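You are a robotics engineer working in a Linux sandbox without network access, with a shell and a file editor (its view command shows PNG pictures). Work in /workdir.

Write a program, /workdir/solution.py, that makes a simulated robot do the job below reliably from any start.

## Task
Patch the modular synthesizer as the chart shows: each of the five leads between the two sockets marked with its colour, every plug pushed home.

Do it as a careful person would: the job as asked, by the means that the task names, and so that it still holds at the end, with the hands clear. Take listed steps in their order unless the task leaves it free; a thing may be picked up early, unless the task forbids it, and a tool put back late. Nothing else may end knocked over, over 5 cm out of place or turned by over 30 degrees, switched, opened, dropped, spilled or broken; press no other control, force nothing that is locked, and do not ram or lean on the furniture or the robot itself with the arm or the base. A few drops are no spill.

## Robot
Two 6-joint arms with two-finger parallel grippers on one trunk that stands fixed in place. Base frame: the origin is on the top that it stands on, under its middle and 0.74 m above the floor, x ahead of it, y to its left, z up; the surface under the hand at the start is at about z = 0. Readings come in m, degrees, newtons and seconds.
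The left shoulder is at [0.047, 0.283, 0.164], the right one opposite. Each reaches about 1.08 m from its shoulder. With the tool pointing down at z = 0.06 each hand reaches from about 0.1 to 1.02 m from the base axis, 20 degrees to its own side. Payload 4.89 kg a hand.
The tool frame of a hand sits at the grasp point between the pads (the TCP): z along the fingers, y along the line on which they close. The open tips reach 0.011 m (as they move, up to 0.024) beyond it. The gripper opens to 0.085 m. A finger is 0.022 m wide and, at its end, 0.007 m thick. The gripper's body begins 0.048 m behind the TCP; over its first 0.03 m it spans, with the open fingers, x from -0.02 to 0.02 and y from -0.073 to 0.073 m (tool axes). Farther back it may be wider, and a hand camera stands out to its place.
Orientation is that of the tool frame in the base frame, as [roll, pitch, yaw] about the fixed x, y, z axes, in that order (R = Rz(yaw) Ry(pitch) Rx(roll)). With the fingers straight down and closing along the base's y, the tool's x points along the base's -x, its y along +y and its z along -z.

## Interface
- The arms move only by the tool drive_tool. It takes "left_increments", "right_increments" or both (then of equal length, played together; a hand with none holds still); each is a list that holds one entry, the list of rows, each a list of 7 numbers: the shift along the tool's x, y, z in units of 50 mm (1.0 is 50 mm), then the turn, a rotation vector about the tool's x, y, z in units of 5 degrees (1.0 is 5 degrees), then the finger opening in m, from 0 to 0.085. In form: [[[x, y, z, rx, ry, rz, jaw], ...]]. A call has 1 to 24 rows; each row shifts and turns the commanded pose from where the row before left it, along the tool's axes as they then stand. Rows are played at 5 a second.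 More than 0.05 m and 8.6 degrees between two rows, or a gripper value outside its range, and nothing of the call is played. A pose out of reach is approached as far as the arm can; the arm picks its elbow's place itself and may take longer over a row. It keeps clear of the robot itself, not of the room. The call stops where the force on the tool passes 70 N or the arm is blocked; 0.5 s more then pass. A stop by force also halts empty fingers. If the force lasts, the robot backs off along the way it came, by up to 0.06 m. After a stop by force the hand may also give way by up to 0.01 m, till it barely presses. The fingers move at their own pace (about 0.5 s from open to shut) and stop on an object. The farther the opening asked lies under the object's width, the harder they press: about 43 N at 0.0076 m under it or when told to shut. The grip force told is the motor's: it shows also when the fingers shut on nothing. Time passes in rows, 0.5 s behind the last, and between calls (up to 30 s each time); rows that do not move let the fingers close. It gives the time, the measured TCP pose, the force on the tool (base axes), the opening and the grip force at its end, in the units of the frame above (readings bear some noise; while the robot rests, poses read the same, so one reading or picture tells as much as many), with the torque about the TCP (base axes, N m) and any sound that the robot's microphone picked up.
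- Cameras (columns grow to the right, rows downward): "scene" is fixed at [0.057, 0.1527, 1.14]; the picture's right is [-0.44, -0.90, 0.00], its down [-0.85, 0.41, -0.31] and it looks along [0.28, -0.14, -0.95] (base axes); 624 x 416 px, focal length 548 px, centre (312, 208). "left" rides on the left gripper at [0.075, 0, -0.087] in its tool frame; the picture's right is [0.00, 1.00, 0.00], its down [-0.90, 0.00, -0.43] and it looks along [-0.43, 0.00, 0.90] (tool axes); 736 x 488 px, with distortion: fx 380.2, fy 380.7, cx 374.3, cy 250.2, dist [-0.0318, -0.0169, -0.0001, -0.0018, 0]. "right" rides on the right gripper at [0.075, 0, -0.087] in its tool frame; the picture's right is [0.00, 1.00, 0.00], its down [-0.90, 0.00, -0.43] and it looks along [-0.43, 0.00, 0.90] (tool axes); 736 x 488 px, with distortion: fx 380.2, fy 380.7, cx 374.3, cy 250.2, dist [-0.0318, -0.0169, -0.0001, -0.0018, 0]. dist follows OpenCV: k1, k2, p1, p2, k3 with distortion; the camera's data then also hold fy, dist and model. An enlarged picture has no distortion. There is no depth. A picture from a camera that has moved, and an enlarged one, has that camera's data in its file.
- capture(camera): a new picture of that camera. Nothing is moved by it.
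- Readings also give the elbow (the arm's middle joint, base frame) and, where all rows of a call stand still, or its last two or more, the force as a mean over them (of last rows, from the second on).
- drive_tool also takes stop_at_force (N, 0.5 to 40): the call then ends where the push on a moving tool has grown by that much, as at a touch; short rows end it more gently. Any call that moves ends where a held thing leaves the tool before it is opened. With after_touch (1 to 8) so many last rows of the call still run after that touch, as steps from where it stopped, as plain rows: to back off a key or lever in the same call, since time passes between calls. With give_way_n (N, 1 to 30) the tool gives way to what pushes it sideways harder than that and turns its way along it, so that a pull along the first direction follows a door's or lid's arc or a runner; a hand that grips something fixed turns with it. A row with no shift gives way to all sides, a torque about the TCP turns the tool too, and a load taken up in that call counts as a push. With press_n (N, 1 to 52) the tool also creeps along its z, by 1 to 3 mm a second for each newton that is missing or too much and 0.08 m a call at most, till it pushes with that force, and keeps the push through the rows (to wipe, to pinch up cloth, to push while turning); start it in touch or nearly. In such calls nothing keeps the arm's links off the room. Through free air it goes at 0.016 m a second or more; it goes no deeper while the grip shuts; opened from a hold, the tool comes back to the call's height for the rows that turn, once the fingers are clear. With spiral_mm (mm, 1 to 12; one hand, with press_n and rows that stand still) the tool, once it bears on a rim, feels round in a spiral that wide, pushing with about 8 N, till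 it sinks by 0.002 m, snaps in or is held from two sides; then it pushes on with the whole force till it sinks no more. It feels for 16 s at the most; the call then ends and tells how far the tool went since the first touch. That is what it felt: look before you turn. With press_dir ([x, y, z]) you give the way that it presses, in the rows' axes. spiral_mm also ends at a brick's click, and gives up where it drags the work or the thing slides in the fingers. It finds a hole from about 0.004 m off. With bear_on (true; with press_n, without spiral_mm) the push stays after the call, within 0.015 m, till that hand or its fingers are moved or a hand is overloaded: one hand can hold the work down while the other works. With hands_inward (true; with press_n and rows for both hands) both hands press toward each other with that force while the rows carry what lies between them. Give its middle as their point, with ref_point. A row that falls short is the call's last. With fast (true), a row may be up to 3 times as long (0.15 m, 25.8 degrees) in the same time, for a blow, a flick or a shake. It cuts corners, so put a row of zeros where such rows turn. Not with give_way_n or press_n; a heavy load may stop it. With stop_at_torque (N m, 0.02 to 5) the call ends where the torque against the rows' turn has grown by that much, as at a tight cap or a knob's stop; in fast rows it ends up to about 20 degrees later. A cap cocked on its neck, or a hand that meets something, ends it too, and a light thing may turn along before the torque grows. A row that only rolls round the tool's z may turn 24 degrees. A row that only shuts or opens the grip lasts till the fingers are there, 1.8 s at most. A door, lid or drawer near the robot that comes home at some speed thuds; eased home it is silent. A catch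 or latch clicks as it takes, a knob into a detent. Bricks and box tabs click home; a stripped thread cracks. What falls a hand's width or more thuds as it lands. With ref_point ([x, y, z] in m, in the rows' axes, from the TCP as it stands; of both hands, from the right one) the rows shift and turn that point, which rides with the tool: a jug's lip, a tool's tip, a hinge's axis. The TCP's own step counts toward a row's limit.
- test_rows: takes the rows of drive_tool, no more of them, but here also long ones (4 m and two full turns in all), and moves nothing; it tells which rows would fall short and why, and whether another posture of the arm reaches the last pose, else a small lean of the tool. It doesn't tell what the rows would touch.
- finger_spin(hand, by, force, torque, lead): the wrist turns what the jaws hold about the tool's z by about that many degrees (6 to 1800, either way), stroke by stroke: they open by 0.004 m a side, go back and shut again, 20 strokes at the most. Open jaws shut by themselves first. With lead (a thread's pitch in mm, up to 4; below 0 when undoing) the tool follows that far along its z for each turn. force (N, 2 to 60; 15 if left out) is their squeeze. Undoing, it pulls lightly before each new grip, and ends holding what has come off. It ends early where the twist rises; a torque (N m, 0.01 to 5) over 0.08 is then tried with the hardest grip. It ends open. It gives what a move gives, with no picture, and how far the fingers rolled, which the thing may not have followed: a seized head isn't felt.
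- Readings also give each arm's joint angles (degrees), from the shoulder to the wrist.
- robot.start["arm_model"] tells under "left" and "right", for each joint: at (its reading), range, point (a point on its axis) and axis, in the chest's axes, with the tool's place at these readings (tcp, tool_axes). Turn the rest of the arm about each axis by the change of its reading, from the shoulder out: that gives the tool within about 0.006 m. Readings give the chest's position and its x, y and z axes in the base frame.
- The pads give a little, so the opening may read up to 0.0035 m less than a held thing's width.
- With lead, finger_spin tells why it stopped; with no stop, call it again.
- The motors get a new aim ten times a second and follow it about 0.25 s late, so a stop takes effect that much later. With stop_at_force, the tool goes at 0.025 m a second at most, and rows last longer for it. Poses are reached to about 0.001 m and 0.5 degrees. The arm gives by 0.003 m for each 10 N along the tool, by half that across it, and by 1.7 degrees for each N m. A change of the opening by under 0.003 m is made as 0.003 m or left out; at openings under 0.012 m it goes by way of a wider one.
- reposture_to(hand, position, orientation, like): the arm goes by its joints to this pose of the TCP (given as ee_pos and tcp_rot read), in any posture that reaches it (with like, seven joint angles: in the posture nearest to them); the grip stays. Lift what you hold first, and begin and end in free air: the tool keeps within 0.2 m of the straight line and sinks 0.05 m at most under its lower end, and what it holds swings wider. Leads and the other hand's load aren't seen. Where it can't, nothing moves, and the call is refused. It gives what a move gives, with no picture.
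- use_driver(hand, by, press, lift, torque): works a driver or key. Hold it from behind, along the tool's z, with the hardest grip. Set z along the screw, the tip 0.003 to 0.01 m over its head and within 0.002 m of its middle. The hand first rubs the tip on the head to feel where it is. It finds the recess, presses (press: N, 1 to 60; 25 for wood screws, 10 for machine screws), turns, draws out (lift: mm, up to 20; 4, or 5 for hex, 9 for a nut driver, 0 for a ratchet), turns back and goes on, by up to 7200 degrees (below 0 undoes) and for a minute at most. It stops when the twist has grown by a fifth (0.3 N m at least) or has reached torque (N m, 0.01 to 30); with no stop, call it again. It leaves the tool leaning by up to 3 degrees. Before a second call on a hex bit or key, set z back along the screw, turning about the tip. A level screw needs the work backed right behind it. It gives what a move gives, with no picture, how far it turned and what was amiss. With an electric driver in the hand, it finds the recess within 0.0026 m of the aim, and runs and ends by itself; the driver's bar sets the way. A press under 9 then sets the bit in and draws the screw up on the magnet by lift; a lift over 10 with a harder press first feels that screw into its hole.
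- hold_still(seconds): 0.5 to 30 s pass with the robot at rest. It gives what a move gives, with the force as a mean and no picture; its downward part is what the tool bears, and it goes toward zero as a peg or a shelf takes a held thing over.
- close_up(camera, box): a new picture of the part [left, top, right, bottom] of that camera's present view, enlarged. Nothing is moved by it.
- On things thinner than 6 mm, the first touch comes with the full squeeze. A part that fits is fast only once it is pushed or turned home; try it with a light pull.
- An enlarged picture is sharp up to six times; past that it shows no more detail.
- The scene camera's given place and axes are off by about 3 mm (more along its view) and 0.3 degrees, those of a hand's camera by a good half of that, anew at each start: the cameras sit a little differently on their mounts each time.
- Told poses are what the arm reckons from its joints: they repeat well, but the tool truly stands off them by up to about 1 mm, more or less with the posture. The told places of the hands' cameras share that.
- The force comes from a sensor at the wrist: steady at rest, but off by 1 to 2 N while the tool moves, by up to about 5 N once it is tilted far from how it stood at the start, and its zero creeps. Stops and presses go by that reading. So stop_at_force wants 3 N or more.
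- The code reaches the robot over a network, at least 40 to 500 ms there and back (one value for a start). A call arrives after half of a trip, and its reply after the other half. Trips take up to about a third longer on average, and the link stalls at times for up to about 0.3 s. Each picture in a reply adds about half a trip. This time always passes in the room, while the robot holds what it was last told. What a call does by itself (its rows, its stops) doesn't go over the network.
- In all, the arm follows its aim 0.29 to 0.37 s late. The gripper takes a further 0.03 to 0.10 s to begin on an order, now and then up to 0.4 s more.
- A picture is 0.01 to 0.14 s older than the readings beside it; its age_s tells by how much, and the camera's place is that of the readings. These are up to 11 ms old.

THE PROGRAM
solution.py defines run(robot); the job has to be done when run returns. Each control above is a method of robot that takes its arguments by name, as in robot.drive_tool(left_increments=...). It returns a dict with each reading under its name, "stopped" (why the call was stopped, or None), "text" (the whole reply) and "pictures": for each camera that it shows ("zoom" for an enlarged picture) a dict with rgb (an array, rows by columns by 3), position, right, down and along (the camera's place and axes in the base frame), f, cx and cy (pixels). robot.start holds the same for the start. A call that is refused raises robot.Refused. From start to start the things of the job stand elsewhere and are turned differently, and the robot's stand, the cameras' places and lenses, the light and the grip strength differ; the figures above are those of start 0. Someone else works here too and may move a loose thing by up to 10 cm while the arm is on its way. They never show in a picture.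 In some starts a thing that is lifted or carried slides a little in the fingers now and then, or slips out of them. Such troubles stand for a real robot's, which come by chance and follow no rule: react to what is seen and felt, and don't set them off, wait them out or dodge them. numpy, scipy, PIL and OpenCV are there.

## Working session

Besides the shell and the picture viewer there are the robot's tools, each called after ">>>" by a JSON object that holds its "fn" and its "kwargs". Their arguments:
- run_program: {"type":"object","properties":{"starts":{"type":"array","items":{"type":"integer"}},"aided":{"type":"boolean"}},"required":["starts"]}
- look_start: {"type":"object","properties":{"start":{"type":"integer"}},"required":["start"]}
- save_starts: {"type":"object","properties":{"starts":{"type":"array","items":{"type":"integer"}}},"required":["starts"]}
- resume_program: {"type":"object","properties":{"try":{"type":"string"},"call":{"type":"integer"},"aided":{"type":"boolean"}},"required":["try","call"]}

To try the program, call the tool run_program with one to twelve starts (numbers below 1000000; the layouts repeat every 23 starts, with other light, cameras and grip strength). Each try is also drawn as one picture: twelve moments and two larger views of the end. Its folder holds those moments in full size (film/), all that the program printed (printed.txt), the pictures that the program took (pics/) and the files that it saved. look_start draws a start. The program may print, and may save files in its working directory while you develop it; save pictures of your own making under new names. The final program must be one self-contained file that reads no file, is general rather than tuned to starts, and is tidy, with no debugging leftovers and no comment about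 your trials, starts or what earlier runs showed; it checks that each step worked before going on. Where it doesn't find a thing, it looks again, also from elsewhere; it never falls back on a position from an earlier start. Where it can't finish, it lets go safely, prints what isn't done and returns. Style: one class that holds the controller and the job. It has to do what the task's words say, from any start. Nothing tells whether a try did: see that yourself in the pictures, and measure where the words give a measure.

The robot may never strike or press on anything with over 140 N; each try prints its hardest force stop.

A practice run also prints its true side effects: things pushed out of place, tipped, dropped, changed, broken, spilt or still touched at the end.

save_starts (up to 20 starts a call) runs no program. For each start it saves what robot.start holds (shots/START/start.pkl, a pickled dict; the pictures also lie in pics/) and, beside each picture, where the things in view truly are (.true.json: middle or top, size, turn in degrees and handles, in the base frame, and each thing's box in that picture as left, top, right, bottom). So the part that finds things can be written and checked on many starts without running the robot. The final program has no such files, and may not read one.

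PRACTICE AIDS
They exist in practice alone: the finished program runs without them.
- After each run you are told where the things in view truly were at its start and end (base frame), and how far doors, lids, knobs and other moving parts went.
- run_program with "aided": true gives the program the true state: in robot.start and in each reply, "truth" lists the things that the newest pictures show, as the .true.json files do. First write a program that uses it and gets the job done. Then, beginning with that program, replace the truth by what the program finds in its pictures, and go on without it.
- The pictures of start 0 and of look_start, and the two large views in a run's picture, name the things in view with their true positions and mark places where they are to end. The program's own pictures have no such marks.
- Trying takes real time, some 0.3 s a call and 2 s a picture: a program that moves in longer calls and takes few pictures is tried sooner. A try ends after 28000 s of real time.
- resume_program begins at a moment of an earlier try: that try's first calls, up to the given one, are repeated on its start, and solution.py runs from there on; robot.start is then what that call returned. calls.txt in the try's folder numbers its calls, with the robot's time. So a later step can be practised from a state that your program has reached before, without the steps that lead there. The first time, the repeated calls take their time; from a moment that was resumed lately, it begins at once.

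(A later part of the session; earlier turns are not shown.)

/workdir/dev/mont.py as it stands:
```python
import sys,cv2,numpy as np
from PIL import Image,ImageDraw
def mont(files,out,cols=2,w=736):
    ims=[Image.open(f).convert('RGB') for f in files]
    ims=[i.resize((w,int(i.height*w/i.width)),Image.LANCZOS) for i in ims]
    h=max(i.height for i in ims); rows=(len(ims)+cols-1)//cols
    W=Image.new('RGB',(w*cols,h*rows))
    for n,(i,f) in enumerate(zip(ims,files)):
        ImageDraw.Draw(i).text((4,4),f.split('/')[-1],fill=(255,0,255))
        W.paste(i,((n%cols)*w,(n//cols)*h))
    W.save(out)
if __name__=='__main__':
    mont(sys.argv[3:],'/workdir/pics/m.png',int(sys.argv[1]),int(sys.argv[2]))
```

```bash
cd /workdir; sed -n 240,318p src/6_hands.py; cat dev/lg.sh; dev/lg.sh 055_start84 280 1400 '  at |jaw|slide|probe|standing' 200 | head -90
```

```text
    def check_grip(self, hand):
        if not self.grips(hand, BARREL_RADIUS):
            raise RuntimeError(f"the {self.held[hand].colour} plug has slipped from the fingers")

    def check_hold(self, hand):
        """See where the plug sits in the fingers now."""
        self.check_grip(hand)
        state, hold, view = self.state(hand), self.held[hand], self.snap(hand)
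        plug = self.plug_in(state)
        fits = [self.fit_plug([view], hold.colour, Record(tip=point_on(plug, back), axis=plug.axis),
                              (0.004, 0.0005, 0.001, 0.01, 0.03), state.axes[:, 1])
                for back in (0, -0.007, 0.007, -0.014)]
        fits = [fit for fit in fits if fit and fit.match > 0.45]
        self.log("hold", [(round(seen.match, 2), seen.support, seen.foot, (((seen.tip - state.place) @ state.axes - hold.tip) * 1000).round(1)) for seen in fits])  #D
        if fits:
            seen = max(fits, key=lambda fit: fit.support + 3 * fit.foot - 200 * norm(fit.tip - plug.tip))
            hold.tip = (seen.tip - state.place) @ state.axes * [1, 0, 1]
            hold.axis = unit(seen.axis @ state.axes * [1, 0, 1])

    # ------------------------------------------------------------------ plugging it in

    def upright(self, hand, tip, trail):
        """The state with the held plug pointing down, its tip here and its cable leaving towards the trail."""
        hold = self.held[hand] if self.held[hand] and not self.held[hand].by_pin else BARREL_HOLD
        return self.aim(hand, hold, tip, -UP, cross(UP, trail))

    def descent(self, hand, index, trail):
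        """The states on the way down into a socket, if the hand can take it; else None."""
        states = [self.upright(hand, self.sockets[index] + height * UP, trail) for height in (HOVER, 0.03, 0, -PIN_END)]
        others = {OTHER[hand]: self.parked(OTHER[hand])}
        if (all(states) and np.ptp([state.joints[5] for state in states]) < 1
                and all(self.clearance({hand: state}, others, {hand: 0.028}, skip=index) >= 0.004
                        for state in states[::-1])):
            return states
        return None

    def covering(self, colour, ends):
        """How much a lead's loop would be in the way of the other leads' empty sockets; ends are (socket, trail)."""
        (a, a_trail), (b, b_trail) = ((self.sockets[index], trail) for index, trail in ends)
        for reach in np.arange(0.13, 0, -0.01):
            corners = np.array([a, a + reach * a_trail, b + reach * b_trail, b])
            if norm(np.diff(corners, axis=0)).sum() < 0.85 * CABLE_LENGTH:
                break
        empty = self.sockets[[index for name in HUES if name != colour for index in self.missing(name)]]
        gaps = np.min([segment_distance(*pair, empty) for pair in zip(corners, corners[1:])], axis=0)
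        return np.exp(-(gaps / 0.035) ** 2).sum()

    def crowding(self, colour, spot):
        """How hard a pin would be to reach at this place on the table."""
        others = [point_on(plug, np.linspace(0, 0.22, 23))
                  for name in HUES if name != colour for plug in self.loose[name]]
        limits = [box_distance(self.case, spot) - 0.08, box_distance(self.chart, spot) - 0.09,
                  self.wall - 0.12 - spot[0], norm(spot) - 0.26, 0.45 - abs(spot[1]),
                  *(norm(level(spot - arm.points[0])) - 0.24 for arm in self.arms.values()),
                  *(0.5 * (norm(level(points - spot)).min() - 0.05) for points in others)]
        return -15 * np.minimum(limits, 0).sum() + 8 * self.loop_depth(np.array([[*level(spot) + 0.1 * UP, 0.02]]))

    def trail_options(self, colour, curl):
        """Ways to lay a lead out from one of its sockets onto the table, as (cost, socket, trail), the best first."""
        options = []
        for (index, mate), bearing in itertools.product(itertools.permutations(self.patch[colour]),
                                                        np.radians(np.arange(0, 360, 10))):
            trail, socket = heading(bearing), self.sockets[index]
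            spots = level(socket) + LANDINGS @ [trail, curl * cross(trail, UP)]
            cost = np.mean([self.crowding(colour, spot) for spot in spots])
            if cost < 1.2:
                cost += 0.3 * min(self.covering(colour, [(index, trail), (mate, heading(angle))])
                                  for angle in np.radians(np.arange(0, 360, 45)))
                cost += 0.3 * np.exp(-(segment_distance(socket, socket + 0.2 * trail, self.sockets[mate]) / 0.04) ** 2)
                cost += 0.5 * (index in self.trails and trail @ self.trails[index] > 0.99)
                options.append((cost, index, trail))
        return self.ranked(options)

    def landings(self, hand, colour, curl):
        """Options for bringing a hanging lead to a socket so that its other plug comes to lie on free table."""
        others = {OTHER[hand]: self.parked(OTHER[hand])}
        for cost, index, trail in self.trail_options(colour, curl):
            way = [self.upright(hand, level(self.sockets[index]) + out * trail + height * UP, trail)
                   for out, height in ((0.22, 0.48), (0.22, 0.4), (0.21, 0.27), (0.12, 0.2))]
#!/bin/bash
# lg.sh RUN FROM_T TO_T : compact log
awk -v a=${2:-0} -v b=${3:-99999} '($1+0>=a && $1+0<=b) || $1+0==0' /workdir/runs/$1/log.txt | grep -v -E "${4:-^$}" | sed -E 's/ +/ /g; s/array//g; s/\[ /[/g; s/ \]/]/g' | cut -c1-${5:-200}
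 285.6 snap v028_l
 296.2 order [(-2, 'red'), (0.71, 'yellow'), (0.33, 'green'), (0.44, 'blue'), (0.26, 'purple')]
 303.1 snap v029_l
 305.5 snap v030_l
 305.5 cand red [494.94 340.72 10.3] [0.86 0.5 -0.04] 1.400 0.600 1.000 26 [0.19 -0.08]
 305.5 cand red [493.14 338.42 6.09] [-0.73 -0.25 0.64] 0.777 1.267 0.815 21 [0.38 0.63]
 305.5 cand yellow [300.7 250.8 5.17] [-0.37 -0.93 0.01] 1.400 0.600 1.000 24 [0.19 0.58]
 305.5 cand yellow [347.28 245.57 5.51] [-0.37 -0.93 0.] 1.234 0.733 1.000 21 [0.45 0.83]
 305.5 cand green [509.98 262.74 6.82] [0.34 -0.94 -0.01] 1.400 0.600 1.000 26 [0.11 0.23]
 305.5 cand green [476.24 254.25 6.97] [0.38 -0.93 0.] 1.400 0.606 1.000 26 [0.12 0.61]
 305.5 cand green [509.84 263.3 6.83] [-0.33 0.94 0.05] 0.600 1.400 0.815 21 [0.12 0.03]
 305.5 cand green [476.01 254.74 6.83] [-0.37 0.93 0.04] 0.618 1.400 0.815 21 [0.17 0.27]
 305.5 SEARCH [462.04 339.31 0.] [(([533.2, 362.5, 7.]), ([0.86, 0.51, -0.]))]
 305.5 choices [(-1.09, 'left', ([533., 363., 7.])), (1.31, 'right', ([533., 363., 7.]))]
 310.7 snap v031_l
 313.0 snap v032_l
 313.0 cand red [494.28 340.09 9.39] [0.87 0.48 -0.12] 1.400 0.600 1.000 26 [0.29 0.32]
 313.0 cand red [387.02 132.84 76.14] [0.29 0.45 -0.84] 0.896 0.830 0.905 18 [0.46 1.06]
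 313.0 cand red [387.16 132.96 75.9] [0.33 0.49 -0.81] 0.885 0.818 0.905 18 [0.47 1.]
 313.0 cand red [387.11 132.88 76.26] [0.3 0.45 -0.84] 0.898 0.831 0.905 18 [0.45 0.93]
 313.0 cand red [381.31 124.88 86.66] [-0.54 -0.74 0.4] 0.761 0.500 0.786 10 [0.62 0.18]
 313.0 cand red [290.05 175.18 15.05] [-0.26 -0.81 -0.53] 0.456 0.147 0.636 6 [-0.85 -0.03]
 313.0 cand red [281.14 173.11 12.71] [-0.49 -0.82 -0.3] 0.350 0.210 0.556 4 [-0.38 0.02]
 313.0 cand yellow [300.32 250.74 5.84] [-0.38 -0.93 -0.02] 1.337 0.627 1.000 19 [0.1 0.69]
 313.0 cand yellow [346.72 245.44 5.84] [-0.39 -0.92 -0.05] 1.322 0.924 0.955 20 [0.48 0.59]
 313.0 cand green [476.4 254.72 8.76] [0.51 -0.75 0.43] 1.393 0.600 1.000 26 [0.17 0.3]
 313.0 cand green [510. 262.47 8.11] [0.42 -0.83 0.37] 1.400 0.600 0.963 25 [0.22 0.43]
 313.0 choices [(-1.08, 'left', ([532., 361., 7.]))]
 313.0 PICK left red [532.12 360.93 7.] [0.88 0.48 -0.]
 317.6 grip 0.000 0.030 [0. 0. 1.] [-0. -0. -1.]
 319.4 snap v033_l
 319.4 still (0.92, 24, ([-1.01, -0.39, -0.04]))
 324.3 STOP stopped in row 7 (left hand): the force on the tool changed by as much as was asked; the commanded pose now lies on the row's line, as far along as the tool got
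 325.5 down [0.24 0.2 -1.03]
 343.6 meeting 0.544
 343.6 HANDOVER left [350.53 400.63 160.51] [0. 0.85 -0.52]
 349.5 snap v034_r
 352.0 snap v035_r
 352.0 seen (1.0, 20, ([1.86, -0.56, 4.67]), ([-0.01, 0. , 0.17]))
 369.0 SWING [-108.88 15.65 200.]
 393.7 INSERT right red 10 [386.76 58.71 60.43] [0.26 0.97 0.]
 397.9 snap v036_r
 397.9 hold [(0.81, 12, 6, ([-0.1, 0.1, 0.1])), (0.81, 12, 6, ([-0.3, 0.1, 0.5])), (0.82, 13, 6, ([0.3, 0.4, -0.5]))]
 418.8 pushed 9:0 11:2 13:3 16:3 18:7 19:10 22:11 25:11 27:11 29:14* 29:20* 42.500
 424.8 snap v037_r
 435.4 order [(0.45, 'yellow'), (0.33, 'green'), (0.34, 'blue'), (0.26, 'purple')]
 435.4 choices [(0.68, 'left', ([482., -279., 7.])), (0.66, 'left', ([438., -275., 7.])), (1.09, 'right', ([482., -279., 7.])), (0.99, 'right', ([438., -275., 7.]))]
 454.1 snap v038_l
 456.4 snap v039_l
 456.4 cand blue [361.78 -343.46 6.] [-0.55 0.83 -0.02] 1.400 0.600 1.000 26 [0.14 0.08]
 456.4 cand blue [324.91 -373.01 6.12] [-0.55 0.83 -0.02] 1.400 0.600 1.000 26 [0.07 0.05]
 456.4 cand purple [427.97 -319.46 4.83] [0.17 0.96 -0.22] 1.400 0.603 0.963 25 [0.45 0.63]
 456.4 cand purple [475.8 -323.75 6.24] [0.12 0.99 0.12] 1.400 0.600 1.000 26 [0.36 0.72]
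 456.4 choices [(0.67, 'left', ([438., -276., 7.])), (0.68, 'left', ([481., -280., 7.]))]
 456.4 PICK left purple [437.74 -275.9 7.] [0.21 0.98 0.]
 460.9 grip 0.000 0.030 [0. 0. 1.] [0. 0. -1.]
 463.1 snap v040_l
 463.1 still (0.88, 23, ([-0.07, 0.73, 0.16]))
 467.7 STOP stopped in row 6 (left hand): the force on the tool changed by as much as was asked; the commanded pose now lies on the row's line, as far along as the tool got
 468.9 down [0.63 0.11 -1.33]
 483.7 meeting -0.257
 483.7 HANDOVER left [399.56 -300.2 230.02] [0. 0.85 -0.53]
 486.4 snap v041_r
 489.0 snap v042_r
 489.0 seen (1.0, 22, ([2.51, 0.23, 3.02]), ([-0. , 0. , 0.03]))
 522.8 LAY 0.264 1 [0.17 -0.98 0.] -1.000
 545.0 INSERT right purple 1 [336.72 -162.66 60.43] [0.17 -0.98 0.]
 549.2 snap v043_r
 549.2 hold [(0.76, 12, 6, ([0.3, 0.1, -0.3])), (0.88, 14, 6, ([0.1, 0.1, 0.1])), (0.71, 11, 6, ([0.6, 0.1, -0.7]))]
 555.3 STOP stopped in row 6 (right hand): the force on the tool changed by as much as was asked; the commanded pose now lies on the row's line, as far along as the tool got
 574.2 pushed 9:0 11:2 12:5 15:5 18:6 19:12 20:17 24:14 27:14 30:14* 31:21* 42.800
 580.2 snap v044_r
 590.9 order [(0.45, 'yellow'), (0.22, 'green'), (0.34, 'blue'), (-2, 'purple')]
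 597.8 snap v045_r
 600.5 snap v046_r
 600.5 cand blue [363.34 -357.68 8.69] [0.2 -0.97 -0.1] 1.400 0.600 1.000 26 [0.24 0.37]
 600.5 cand blue [235.24 -255.66 6.66] [-0.98 -0.19 -0.08] 1.400 0.600 1.000 26 [0.19 0.29]
 600.5 cand blue [364.45 -235.36 27.11] [0.4 -0.38 0.83] 0.866 0.829 0.739 16 [-1.43 0.45]
 600.5 cand purple [495.26 -301.25 7.25] [0.75 -0.66 -0.03] 1.400 0.600 1.000 26 [0.14 -0.09]
 600.5 cand purple [336.88 -161.46 72.58] [-0.12 -0.79 -0.61] 0.814 0.673 0.450 8 [0.34 1.31]
 600.5 cand purple [336.81 -160.94 68.21] [-0.04 -0.06 -1.] 0.855 0.392 0.818 8 [0.54 -0.16]
 600.5 SEARCH [374.92 -379.31 0.] [(([528.08, -330.53, 7.]), ([0.74, -0.67, -0.]))]
 600.5 choices [(0.99, 'left', ([528., -331., 7.])), (-0.99, 'right', ([528., -331., 7.]))]
 606.1 snap v047_r
 608.5 snap v048_r
 608.5 cand blue [362.33 -357.84 7.87] [0.2 -0.97 -0.12] 1.400 0.600 1.000 26 [0.24 -0.08]
 608.5 cand blue [366.05 -232.64 23.53] [-0.95 0.01 -0.32] 0.848 0.734 0.667 17 [-1.53 0.04]
 608.5 cand blue [362.22 -231.03 19.46] [-0.95 0.01 -0.31] 0.846 0.570 0.696 15 [-1.36 0.32]
 608.5 cand blue [378.44 -233.24 26.6] [-0.93 0.17 -0.33] 0.929 0.744 0.593 15 [-1.28 -0.42]
 608.5 cand blue [365.05 -231.06 20.27] [-0.94 0.05 -0.34] 0.906 0.733 0.667 17 [-1.41 0.23]
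```

```bash
cd /workdir; python3 dev/mont.py 3 624 runs/055_start84/s0200.jpg runs/055_start84/s0296.jpg runs/055_start84/s0590.jpg runs/055_start84/s0964.jpg runs/055_start84/s1150.jpg runs/055_start84/s1297.jpg; ls runs/055_start84 | grep '^v.*jpg' | head -50
```

```text
v001_l.jpg
v002_l.jpg
v003_l.jpg
v004_l.jpg
v005_l.jpg
v006_r.jpg
v007_r.jpg
v008_r.jpg
v009_r.jpg
v010_r.jpg
v011_r.jpg
v012_r.jpg
v013_l.jpg
v014_l.jpg
v015_r.jpg
v016_r.jpg
v017_r.jpg
v018_l.jpg
v019_l.jpg
v020_l.jpg
v021_l.jpg
v022_l.jpg
v023_l.jpg
v024_l.jpg
v025_l.jpg
v026_l.jpg
v027_l.jpg
v028_l.jpg
v029_l.jpg
v030_l.jpg
v031_l.jpg
v032_l.jpg
v033_l.jpg
v034_r.jpg
v035_r.jpg
v036_r.jpg
v037_r.jpg
v038_l.jpg
v039_l.jpg
v040_l.jpg
v041_r.jpg
v042_r.jpg
v043_r.jpg
v044_r.jpg
v045_r.jpg
v046_r.jpg
v047_r.jpg
v048_r.jpg
v049_r.jpg
v050_l.jpg
```

View /workdir/pics/m.png

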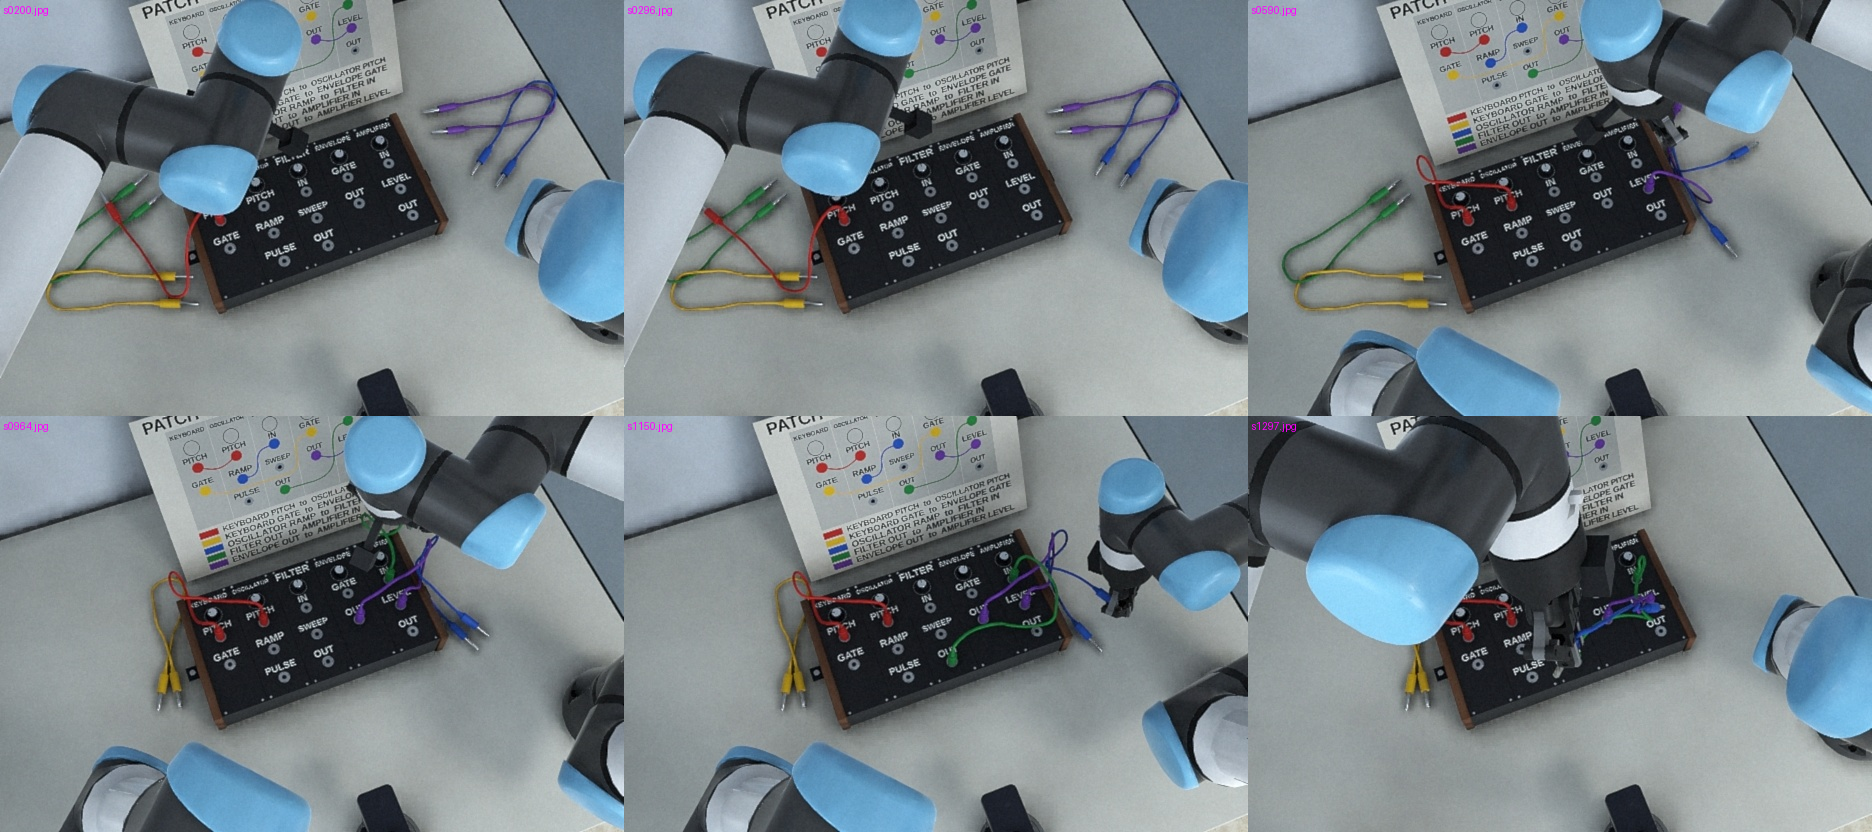

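```bash
cd /workdir; dev/lg.sh 055_start84 600 1500 '  at |jaw|slide|probe|standing|cand' 200 | head -120
```

```text
 600.5 snap v046_r
 600.5 SEARCH [374.92 -379.31 0.] [(([528.08, -330.53, 7.]), ([0.74, -0.67, -0.]))]
 600.5 choices [(0.99, 'left', ([528., -331., 7.])), (-0.99, 'right', ([528., -331., 7.]))]
 606.1 snap v047_r
 608.5 snap v048_r
 608.5 choices [(-0.99, 'right', ([527., -330., 7.]))]
 608.5 PICK right purple [527.21 -330.1 7.] [0.74 -0.67 0.]
 612.4 grip 0.000 0.030 [0. 0. 1.] [0. -0. -1.]
 614.2 snap v049_r
 614.2 still (0.92, 24, ([1.54, -0.77, 0.07]))
 618.9 STOP stopped in row 6 (right hand): the force on the tool changed by as much as was asked; the commanded pose now lies on the row's line, as far along as the tool got
 620.1 down [0.04 -0.47 -1.07]
 639.6 meeting 0.463
 639.6 HANDOVER right [349.54 -449.73 160.33] [-0. -0.85 -0.52]
 647.0 snap v050_l
 649.5 snap v051_l
 649.5 seen (1.0, 22, ([3.55, 0.39, 1.4]), ([-0. , 0.01, 0.]))
 666.9 SWING [-110. -0.62 200.]
 698.8 INSERT left purple 3 [336.77 -88.85 60.43] [-0. -1. 0.]
 703.0 snap v052_l
 703.0 hold [(0.71, 9, 6, ([-0.4, -0.4, -1.1])), (0.71, 9, 6, ([-0.1, -0.4, -2.1]))]
 725.2 pushed 9:0 11:3 14:4 16:4 18:8 20:11 23:9 26:9 29:9* 30:12* 30:20* 30:26* 43.400
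 731.2 snap v053_l
 741.9 order [(0.41, 'yellow'), (0.02, 'green'), (0.34, 'blue')]
 741.9 choices [(-0.07, 'left', ([492., 213., 7.])), (0.02, 'left', ([525., 221., 7.])), (0.9, 'right', ([492., 213., 7.])), (0.66, 'right', ([525., 221., 7.]))]
 752.6 snap v054_l
 758.0 snap v055_l
 758.0 choices [(0.02, 'left', ([524., 222., 7.])), (-0.07, 'left', ([492., 214., 7.]))]
 758.0 PICK left green [491.66 214.49 7.] [0.37 -0.93 0.]
 772.0 grip 0.000 0.030 [0. 0. 1.] [0. -0. -1.]
 775.0 snap v056_l
 775.0 still (0.85, 22, ([0.62, -0.73, 0.16]))
 780.6 STOP stopped in row 6 (left hand): the force on the tool changed by as much as was asked; the commanded pose now lies on the row's line, as far along as the tool got
 781.9 down [-0.07 -0.7 -1.23]
 808.8 meeting 0.711
 808.8 HANDOVER left [500.7 200.3 229.84] [-0. 0.85 -0.52]
 813.8 snap v057_r
 816.3 snap v058_r
 816.3 seen (1.0, 21, ([3.2 , -0.16, 1.22]), ([-0. , 0.01, 0.01]))
 867.5 LAY 0.017 2 [0.64 -0.77 0.] 1.000
 889.6 INSERT right green 2 [386.54 -162.69 60.43] [0.64 -0.77 0.]
 893.9 snap v059_r
 893.9 hold [(0.89, 15, 6, ([0.5, 0.3, -0.4])), (0.89, 15, 6, ([0.2, 0.3, -0.])), (0.88, 14, 6, ([0.8, 0.2, -0.8]))]
 899.9 STOP stopped in row 5 (right hand): the force on the tool changed by as much as was asked; the commanded pose now lies on the row's line, as far along as the tool got
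 911.5 STOP stopped in row 5 (right hand): the force on the tool changed by as much as was asked; the commanded pose now lies on the row's line, as far along as the tool got
 921.7 STOP stopped in row 5 (right hand): the force on the tool changed by as much as was asked; the commanded pose now lies on the row's line, as far along as the tool got
 947.6 pushed 9:0 11:2 14:2 17:3 19:7 20:12 24:11 26:11 29:12* 30:15* 30:22* 43.000
 953.6 snap v060_r
 964.1 order [(0.18, 'yellow'), (-2, 'green'), (0.16, 'blue')]
 970.5 snap v061_r
 973.0 snap v062_r
 973.0 SEARCH [527.96 -331.22 0.] [(([560.88, -387.1 , 7.]), ([0.42, -0.91, -0.]))]
 973.0 choices [(1.39, 'left', ([561., -387., 7.])), (-1.16, 'right', ([561., -387., 7.]))]
 976.7 snap v063_r
 979.0 snap v064_r
 979.0 choices [(-1.16, 'right', ([560., -386., 7.]))]
 979.0 PICK right green [560.48 -386.46 7.] [0.42 -0.91 -0.]
 982.2 grip 0.000 0.030 [0. 0. 1.] [-0. 0. -1.]
 984.2 snap v065_r
 984.2 still (0.85, 22, ([-0.36, 0.48, -0.04]))
 989.0 STOP stopped in row 7 (right hand): the force on the tool changed by as much as was asked; the commanded pose now lies on the row's line, as far along as the tool got
 990.2 down [-0.18 0.51 -1.27]
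1007.0 meeting 0.563
1007.0 HANDOVER right [400.47 -450.43 159.42] [0. -0.85 -0.53]
1014.7 snap v066_l
1017.2 snap v067_l
1017.2 seen (1.0, 22, ([1.43, 0.47, 4.98]), ([-0.01, 0. , 0.14]))
1034.9 SWING [-108.93 -15.31 200.]
1067.4 INSERT left green 5 [286.98 -15.04 60.43] [0.26 -0.97 0.]
1071.6 snap v068_l
1071.6 hold [(0.76, 12, 6, ([-0.1, -0. , -0.6])), (0.81, 12, 6, ([0.1, -0.3, -0.8]))]
1092.2 pushed 9:0 11:3 14:2 16:3 17:8 18:12 22:11 25:11 28:11* 29:14* 29:21* 42.900
1098.1 snap v069_l
1108.7 order [(0.18, 'yellow'), (0.15, 'blue')]
1108.7 choices [(3.33, 'right', ([251., -297., 0.]))]
1122.9 snap v070_r
1127.4 snap v071_r
1127.4 choices [(3.33, 'right', ([251., -298., 2.]))]
1127.4 PICK right blue [251.34 -298.19 2.02] [-0.73 -0.59 -0.35]
1136.0 grip 2.665 0.030 [0. 0. 1.] [-0.19 -0.15 -0.97]
1139.0 snap v072_r
1139.0 still (1.0, 26, ([-0.24, -0.01, 0.01]))
1144.0 down [-0.09 -0.83 -0.01]
1150.6 SETBACK no free way was found
1150.6 PUT DOWN right
1195.4 order [(0.18, 'yellow'), (0.15, 'blue')]
1195.4 choices [(1.55, 'left', ([310., -329., 15.])), (0.7, 'right', ([310., -329., 15.]))]
1202.9 snap v073_r
1205.2 snap v074_r
1205.2 choices [(2.5, 'right', ([302., -342., 2.])), (1.85, 'right', ([237., -253., 7.]))]
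1205.2 PICK right blue [237.01 -252.83 7.] [-0.92 -0.39 -0.]
1217.5 grip 0.752 0.014 [0. 0. 1.] [0.08 -0.19 -0.98]
1220.6 snap v075_r
1220.6 still (1.0, 14, ([-0.09, 2.76, -0.03]))
1226.2 STOP stopped in row 7 (right hand): the force on the tool changed by as much as was asked; the commanded pose now lies on the row's line, as far along as the tool got
1227.4 down [0.19 -0.29 -0.51]
1248.5 meeting 0.340
1248.5 HANDOVER right [200.17 -150.44 230.15] [-0.6 -0.6 -0.52]
1253.1 snap v076_l
1255.6 snap v077_l
1255.6 seen (1.0, 22, ([1.66, -0.15, 4.57]), ([-0.01, 0. , 0.15]))
1297.4 STOP stopped in row 4 (left hand): the force on the tool changed by as much as was asked; the commanded pose now lies on the row's line, as far along as the tool got
1297.4 SNAG [('left', ([3.6, -4.8, -7.3]), ([167.63, 49.49, 510.87]))]
1299.9 SETBACK a move met with resistance
1299.9 PUT DOWN left
1302.8 STOP stopped in row 2 (left hand): the force on the tool changed by as much as was asked; the commanded pose now lies on the row's line, as far along as the tool got
1302.8 SNAG [('left', ([1.5, -2.9, -4.2]), ([173.03, 33.99, 515.17]))]
1304.7 SETBACK a move met with resistance
1304.7 PUT DOWN left
1307.7 STOP stopped in row 3 (left hand): the force on the tool changed by as much as was asked; the commanded pose now lies on the row's line, as far along as the tool got
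1307.7 SNAG [('left', ([2. , -3.6, -6.1]), ([173.63, 34.39, 520.47]))]
1310.3 SETBACK a move met with resistance
1310.3 PUT DOWN left
1313.3 STOP stopped in row 3 (left hand): the force on the tool changed by as much as was asked; the commanded pose now lies on the row's line, as far along as the tool got
1313.3 SNAG [('left', ([1.8, -3.1, -5.9]), ([172.13, 34.89, 521.67]))]
1315.8 SETBACK a move met with resistance
1363.2 order [(0.18, 'yellow'), (0.15, 'blue')]
1371.2 snap v078_l
1373.9 snap v079_l
1373.9 SEARCH [366.33 284.94 0.] []
```

```bash
cd /workdir; python3 dev/mont.py 3 640 runs/055_start84/v038_l.jpg runs/055_start84/v041_r.jpg runs/055_start84/v045_r.jpg runs/055_start84/v047_r.jpg runs/055_start84/v044_r.jpg runs/055_start84/v050_l.jpg
```

```text
(no output)
```

View /workdir/pics/m.png

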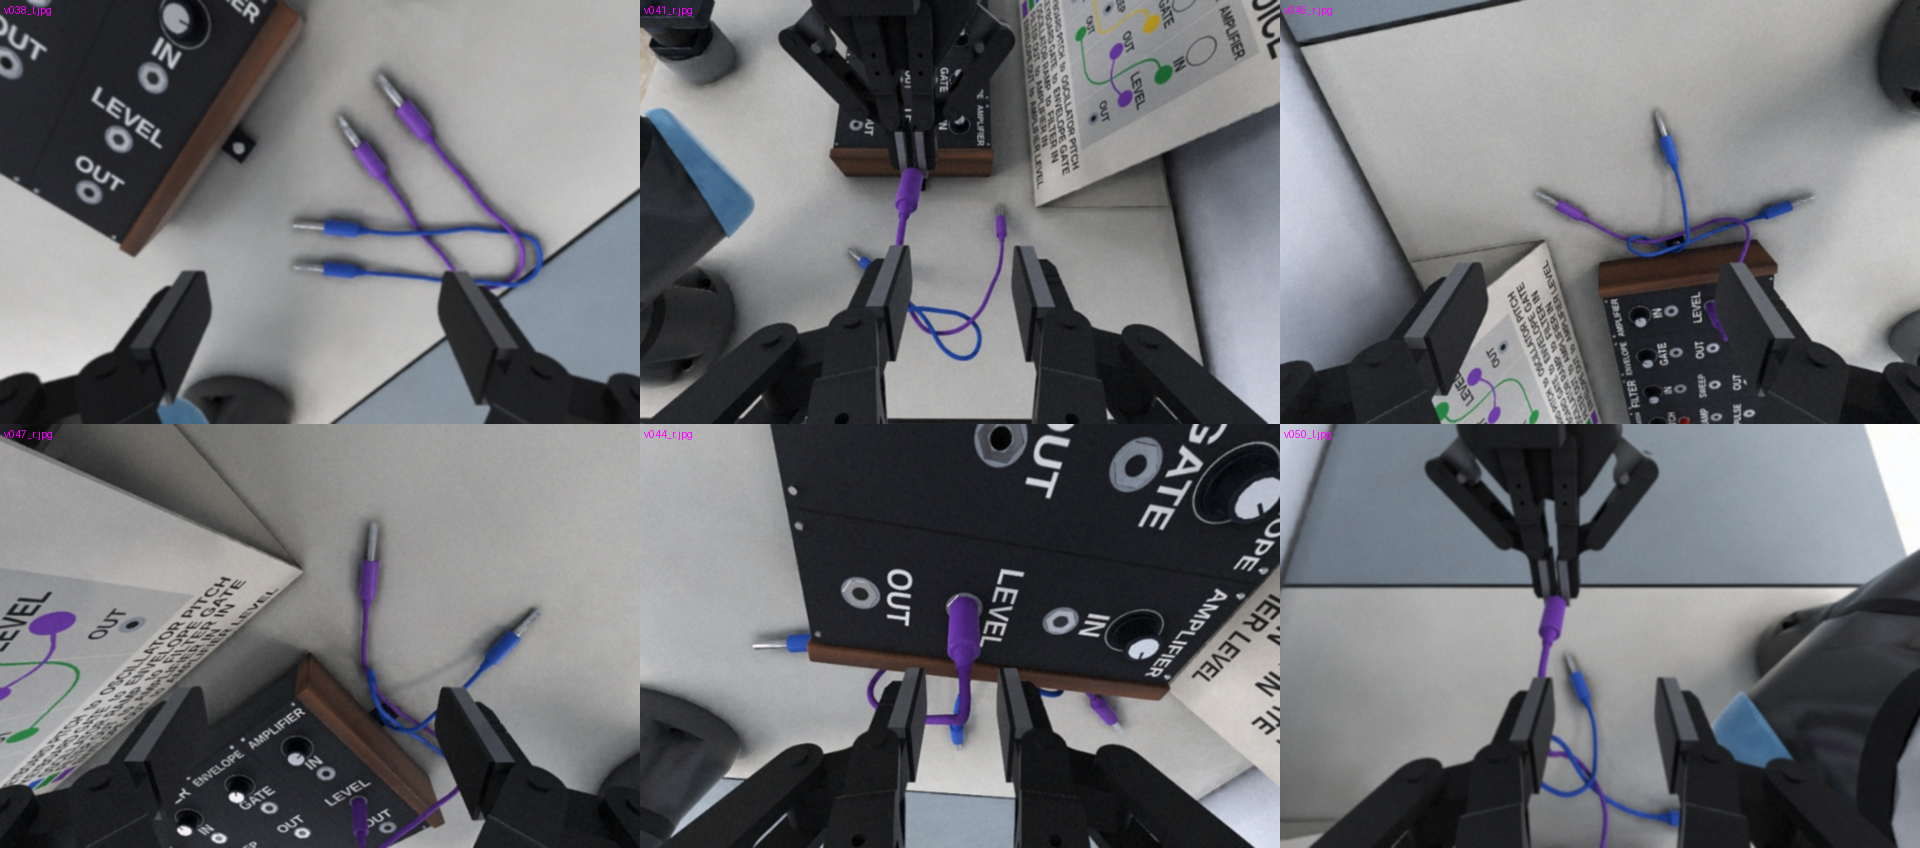

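```bash
cd /workdir; dev/lg.sh 055_start84 1370 2900 '  at |jaw|slide|probe|standing|cand|snap|STOP|still|down|grip|seen|hold|choices' 160 | head -100; python3 - <<'E'
import cv2
im=cv2.imread('runs/055_start84/v038_l.jpg'); print(im.shape)
c=im[220:360,420:680]; cv2.imwrite('pics/z.png',cv2.resize(c,None,fx=5,fy=5,interpolation=cv2.INTER_CUBIC))
E
```

```text
1373.9 SEARCH [366.33 284.94 0.] []
1392.3 SEARCH [366.33 -315.06 0.] [(([330.39, -177.8 , 65.]), ([0.99, -0.17, 0.]))]
1407.0 PICK right blue [209.69 -53.13 7.] [0.61 -0.79 0.]
1453.8 meeting -0.191
1453.8 HANDOVER right [198.18 -50.14 230.15] [0.21 -0.83 -0.52]
1494.0 SNAG [('left', ([3.3, -4.7, -6.3]), ([186.33, 49.89, 513.27]))]
1498.8 SETBACK a move met with resistance
1498.8 PUT DOWN left
1550.4 order [(0.18, 'yellow'), (0.07, 'blue')]
1558.8 PICK left blue [447.3 285.13 7.] [0.82 0.57 -0.]
1605.8 meeting -0.166
1605.8 HANDOVER left [400.19 299.88 230.21] [-0. 0.85 -0.52]
1639.7 SNAG [('right', ([-0.7, -5.2, -1.7]), ([401.07, 241.91, 353.23]))]
1644.8 SETBACK a move met with resistance
1644.8 PUT DOWN right
1654.1 SNAG [('right', ([-0.7, -7.8, -2.3]), ([353.57, 319.41, 260.13]))]
1658.9 SETBACK a move met with resistance
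1658.9 PUT DOWN right
1692.5 order [(0.28, 'yellow'), (3.11, 'blue')]
1746.7 order [(0.28, 'yellow'), (3.07, 'blue')]
1759.2 SEARCH [366.33 284.94 0.] [(([315.26, 230.6 , 7.]), ([-1. , 0.08, -0.])), (([322.54, 263.85, 7.]), ([-0.92, 0.4 , -0.]))]
1770.6 PICK left yellow [322.41 264.04 7.] [-0.91 0.41 0.]
1817.1 meeting 0.091
1817.1 HANDOVER left [300.71 250.16 230.6] [-0.43 0.74 -0.53]
1885.2 LAY 0.599 4 [-0.17 -0.98 0.] 1.000
1907.2 INSERT right yellow 4 [386.66 -88.88 60.43] [-0.17 -0.98 0.]
1932.1 pushed 10:0 11:2 14:3 17:3 19:6 20:10 24:10 26:10 29:10* 30:15* 30:24* 42.300
1948.7 order [(-2, 'yellow'), (3.07, 'blue')]
1959.6 SEARCH [348.46 -305.53 0.] [(([350.45, -386.19, 7.]), ([-0.03, -1. , -0.]))]
1965.5 PICK right yellow [350.16 -385.28 7.] [-0.04 -1. -0.]
1989.5 meeting 0.569
1989.5 HANDOVER right [399.69 -350.11 159.64] [-0. -0.85 -0.52]
2018.7 SWING [-100.56 -44.59 200.]
2056.1 INSERT left yellow 11 [336.93 132.61 60.43] [0.71 -0.71 0.]
2080.9 pushed 10:0 12:4 14:4 17:3 19:8 22:9 25:8 27:8 29:10* 29:18* 30:25* 42.600
2097.5 order [(3.0, 'blue')]
2132.2 order [(3.0, 'blue')]
2141.6 SEARCH [366.33 284.94 0.] []
2160.6 SEARCH [366.33 -315.06 0.] [(([411.87, -336.69, 7.]), ([0.88, -0.47, -0.]))]
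2168.1 PICK right blue [412.44 -337.18 7.] [0.88 -0.47 -0.]
2203.8 meeting -0.207
2203.8 HANDOVER right [400.17 -349.42 229.96] [-0. -0.85 -0.52]
2259.8 SNAG [('left', ([-0.7, -3.6, -6.5]), ([384.63, 49.99, 531.87]))]
2264.6 SETBACK a move met with resistance
2264.6 PUT DOWN left
2310.9 order [(3.0, 'blue')]
2323.2 PICK right blue [393.81 -358.5 7.] [0.04 -1. -0.]
2352.4 meeting -0.274
2352.4 HANDOVER right [400.61 -350.12 230.11] [0.01 -0.85 -0.52]
2393.5 SNAG [('left', ([1.1, -2.5, -2.4]), ([399.23, -296.31, 330.67]))]
2397.5 SETBACK a move met with resistance
2397.5 PUT DOWN left
2428.9 order [(3.0, 'blue')]
2441.3 PICK right blue [417.23 -398.52 7.] [-0.36 -0.93 0.]
2471.4 meeting -0.033
2471.4 HANDOVER right [399.52 -400.66 230.11] [-0.43 -0.74 -0.52]
2500.7 SNAG [('left', ([1.7, -1.1, -2.5]), ([425.93, -354.71, 305.77]))]
2503.8 SETBACK a move met with resistance
2503.8 PUT DOWN left
2538.2 order [(6.0, 'blue')]
2548.1 PICK right blue [435.78 -321.23 7.] [0.86 0.5 -0.]
2583.1 SETBACK the fingers did not close on the blue pin
2594.8 order [(6.0, 'blue')]
2602.2 PICK right blue [354.11 -382.55 7.] [-0.73 -0.69 -0.]
2639.6 meeting 0.083
2639.6 HANDOVER right [399.16 -299.71 229.18] [-0.22 -0.82 -0.52]
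2673.9 SNAG [('left', ([2. , -1. , -2.2]), ([388.53, -248.41, 380.77]))]
2678.6 SETBACK a move met with resistance
2678.6 PUT DOWN left
2689.1 SNAG [('left', ([-1. , 1. , -4.1]), ([456.03, -358.41, 269.77]))]
2694.1 SETBACK a move met with resistance
2694.1 PUT DOWN left
2724.2 order [(6.0, 'blue')]
2734.1 PICK right blue [453.09 -302.21 7.] [0.72 0.7 -0.]
2767.5 SETBACK the fingers did not close on the blue pin
2780.9 order [(6.0, 'blue')]
2788.3 PICK right blue [452.81 -302.01 7.] [0.71 0.7 0.]
2813.6 SETBACK the fingers did not close on the blue pin
2828.6 order [(9.0, 'blue')]
2839.8 PICK right blue [452.2 -302.46 7.] [0.71 0.7 0.]
2864.6 SETBACK the fingers did not close on the blue pin
2879.1 order [(9.0, 'blue')]
2888.1 PICK right blue [453.27 -301.88 7.] [0.71 0.7 -0.]
(488, 736, 3)
```

View /workdir/pics/z.png

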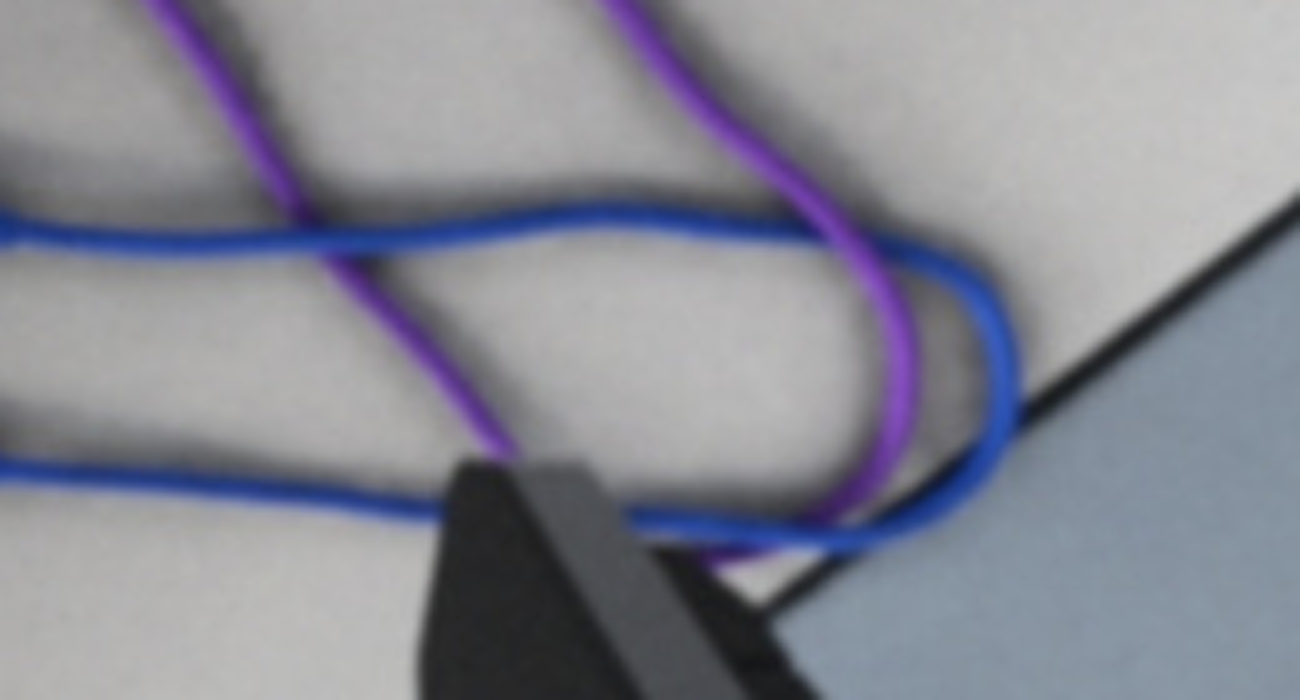

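```bash
cd /workdir; cat > dev/crop.py <<'E'
import sys,cv2,numpy as np
cols=int(sys.argv[1]); box=[int(v) for v in sys.argv[2].split(',')]; k=float(sys.argv[3])
ims=[]
for f in sys.argv[4:]:
    im=cv2.imread(f)[box[1]:box[3],box[0]:box[2]]
    im=cv2.resize(im,None,fx=k,fy=k,interpolation=cv2.INTER_CUBIC)
    cv2.putText(im,f.split('/')[-1],(4,14),0,0.5,(255,0,255),1); ims.append(im)
while len(ims)%cols: ims.append(np.zeros_like(ims[0]))
cv2.imwrite('/workdir/pics/m.png',np.vstack([np.hstack(ims[i:i+cols]) for i in range(0,len(ims),cols)]))
E
cd runs/055_start84; python3 ../../dev/crop.py 3 270,60,570,300 2 s1297.jpg s1363.jpg s1494.jpg s1639.jpg s2116.jpg s2259.jpg s2393.jpg s2500.jpg s2673.jpg
```

```text
(no output)
```

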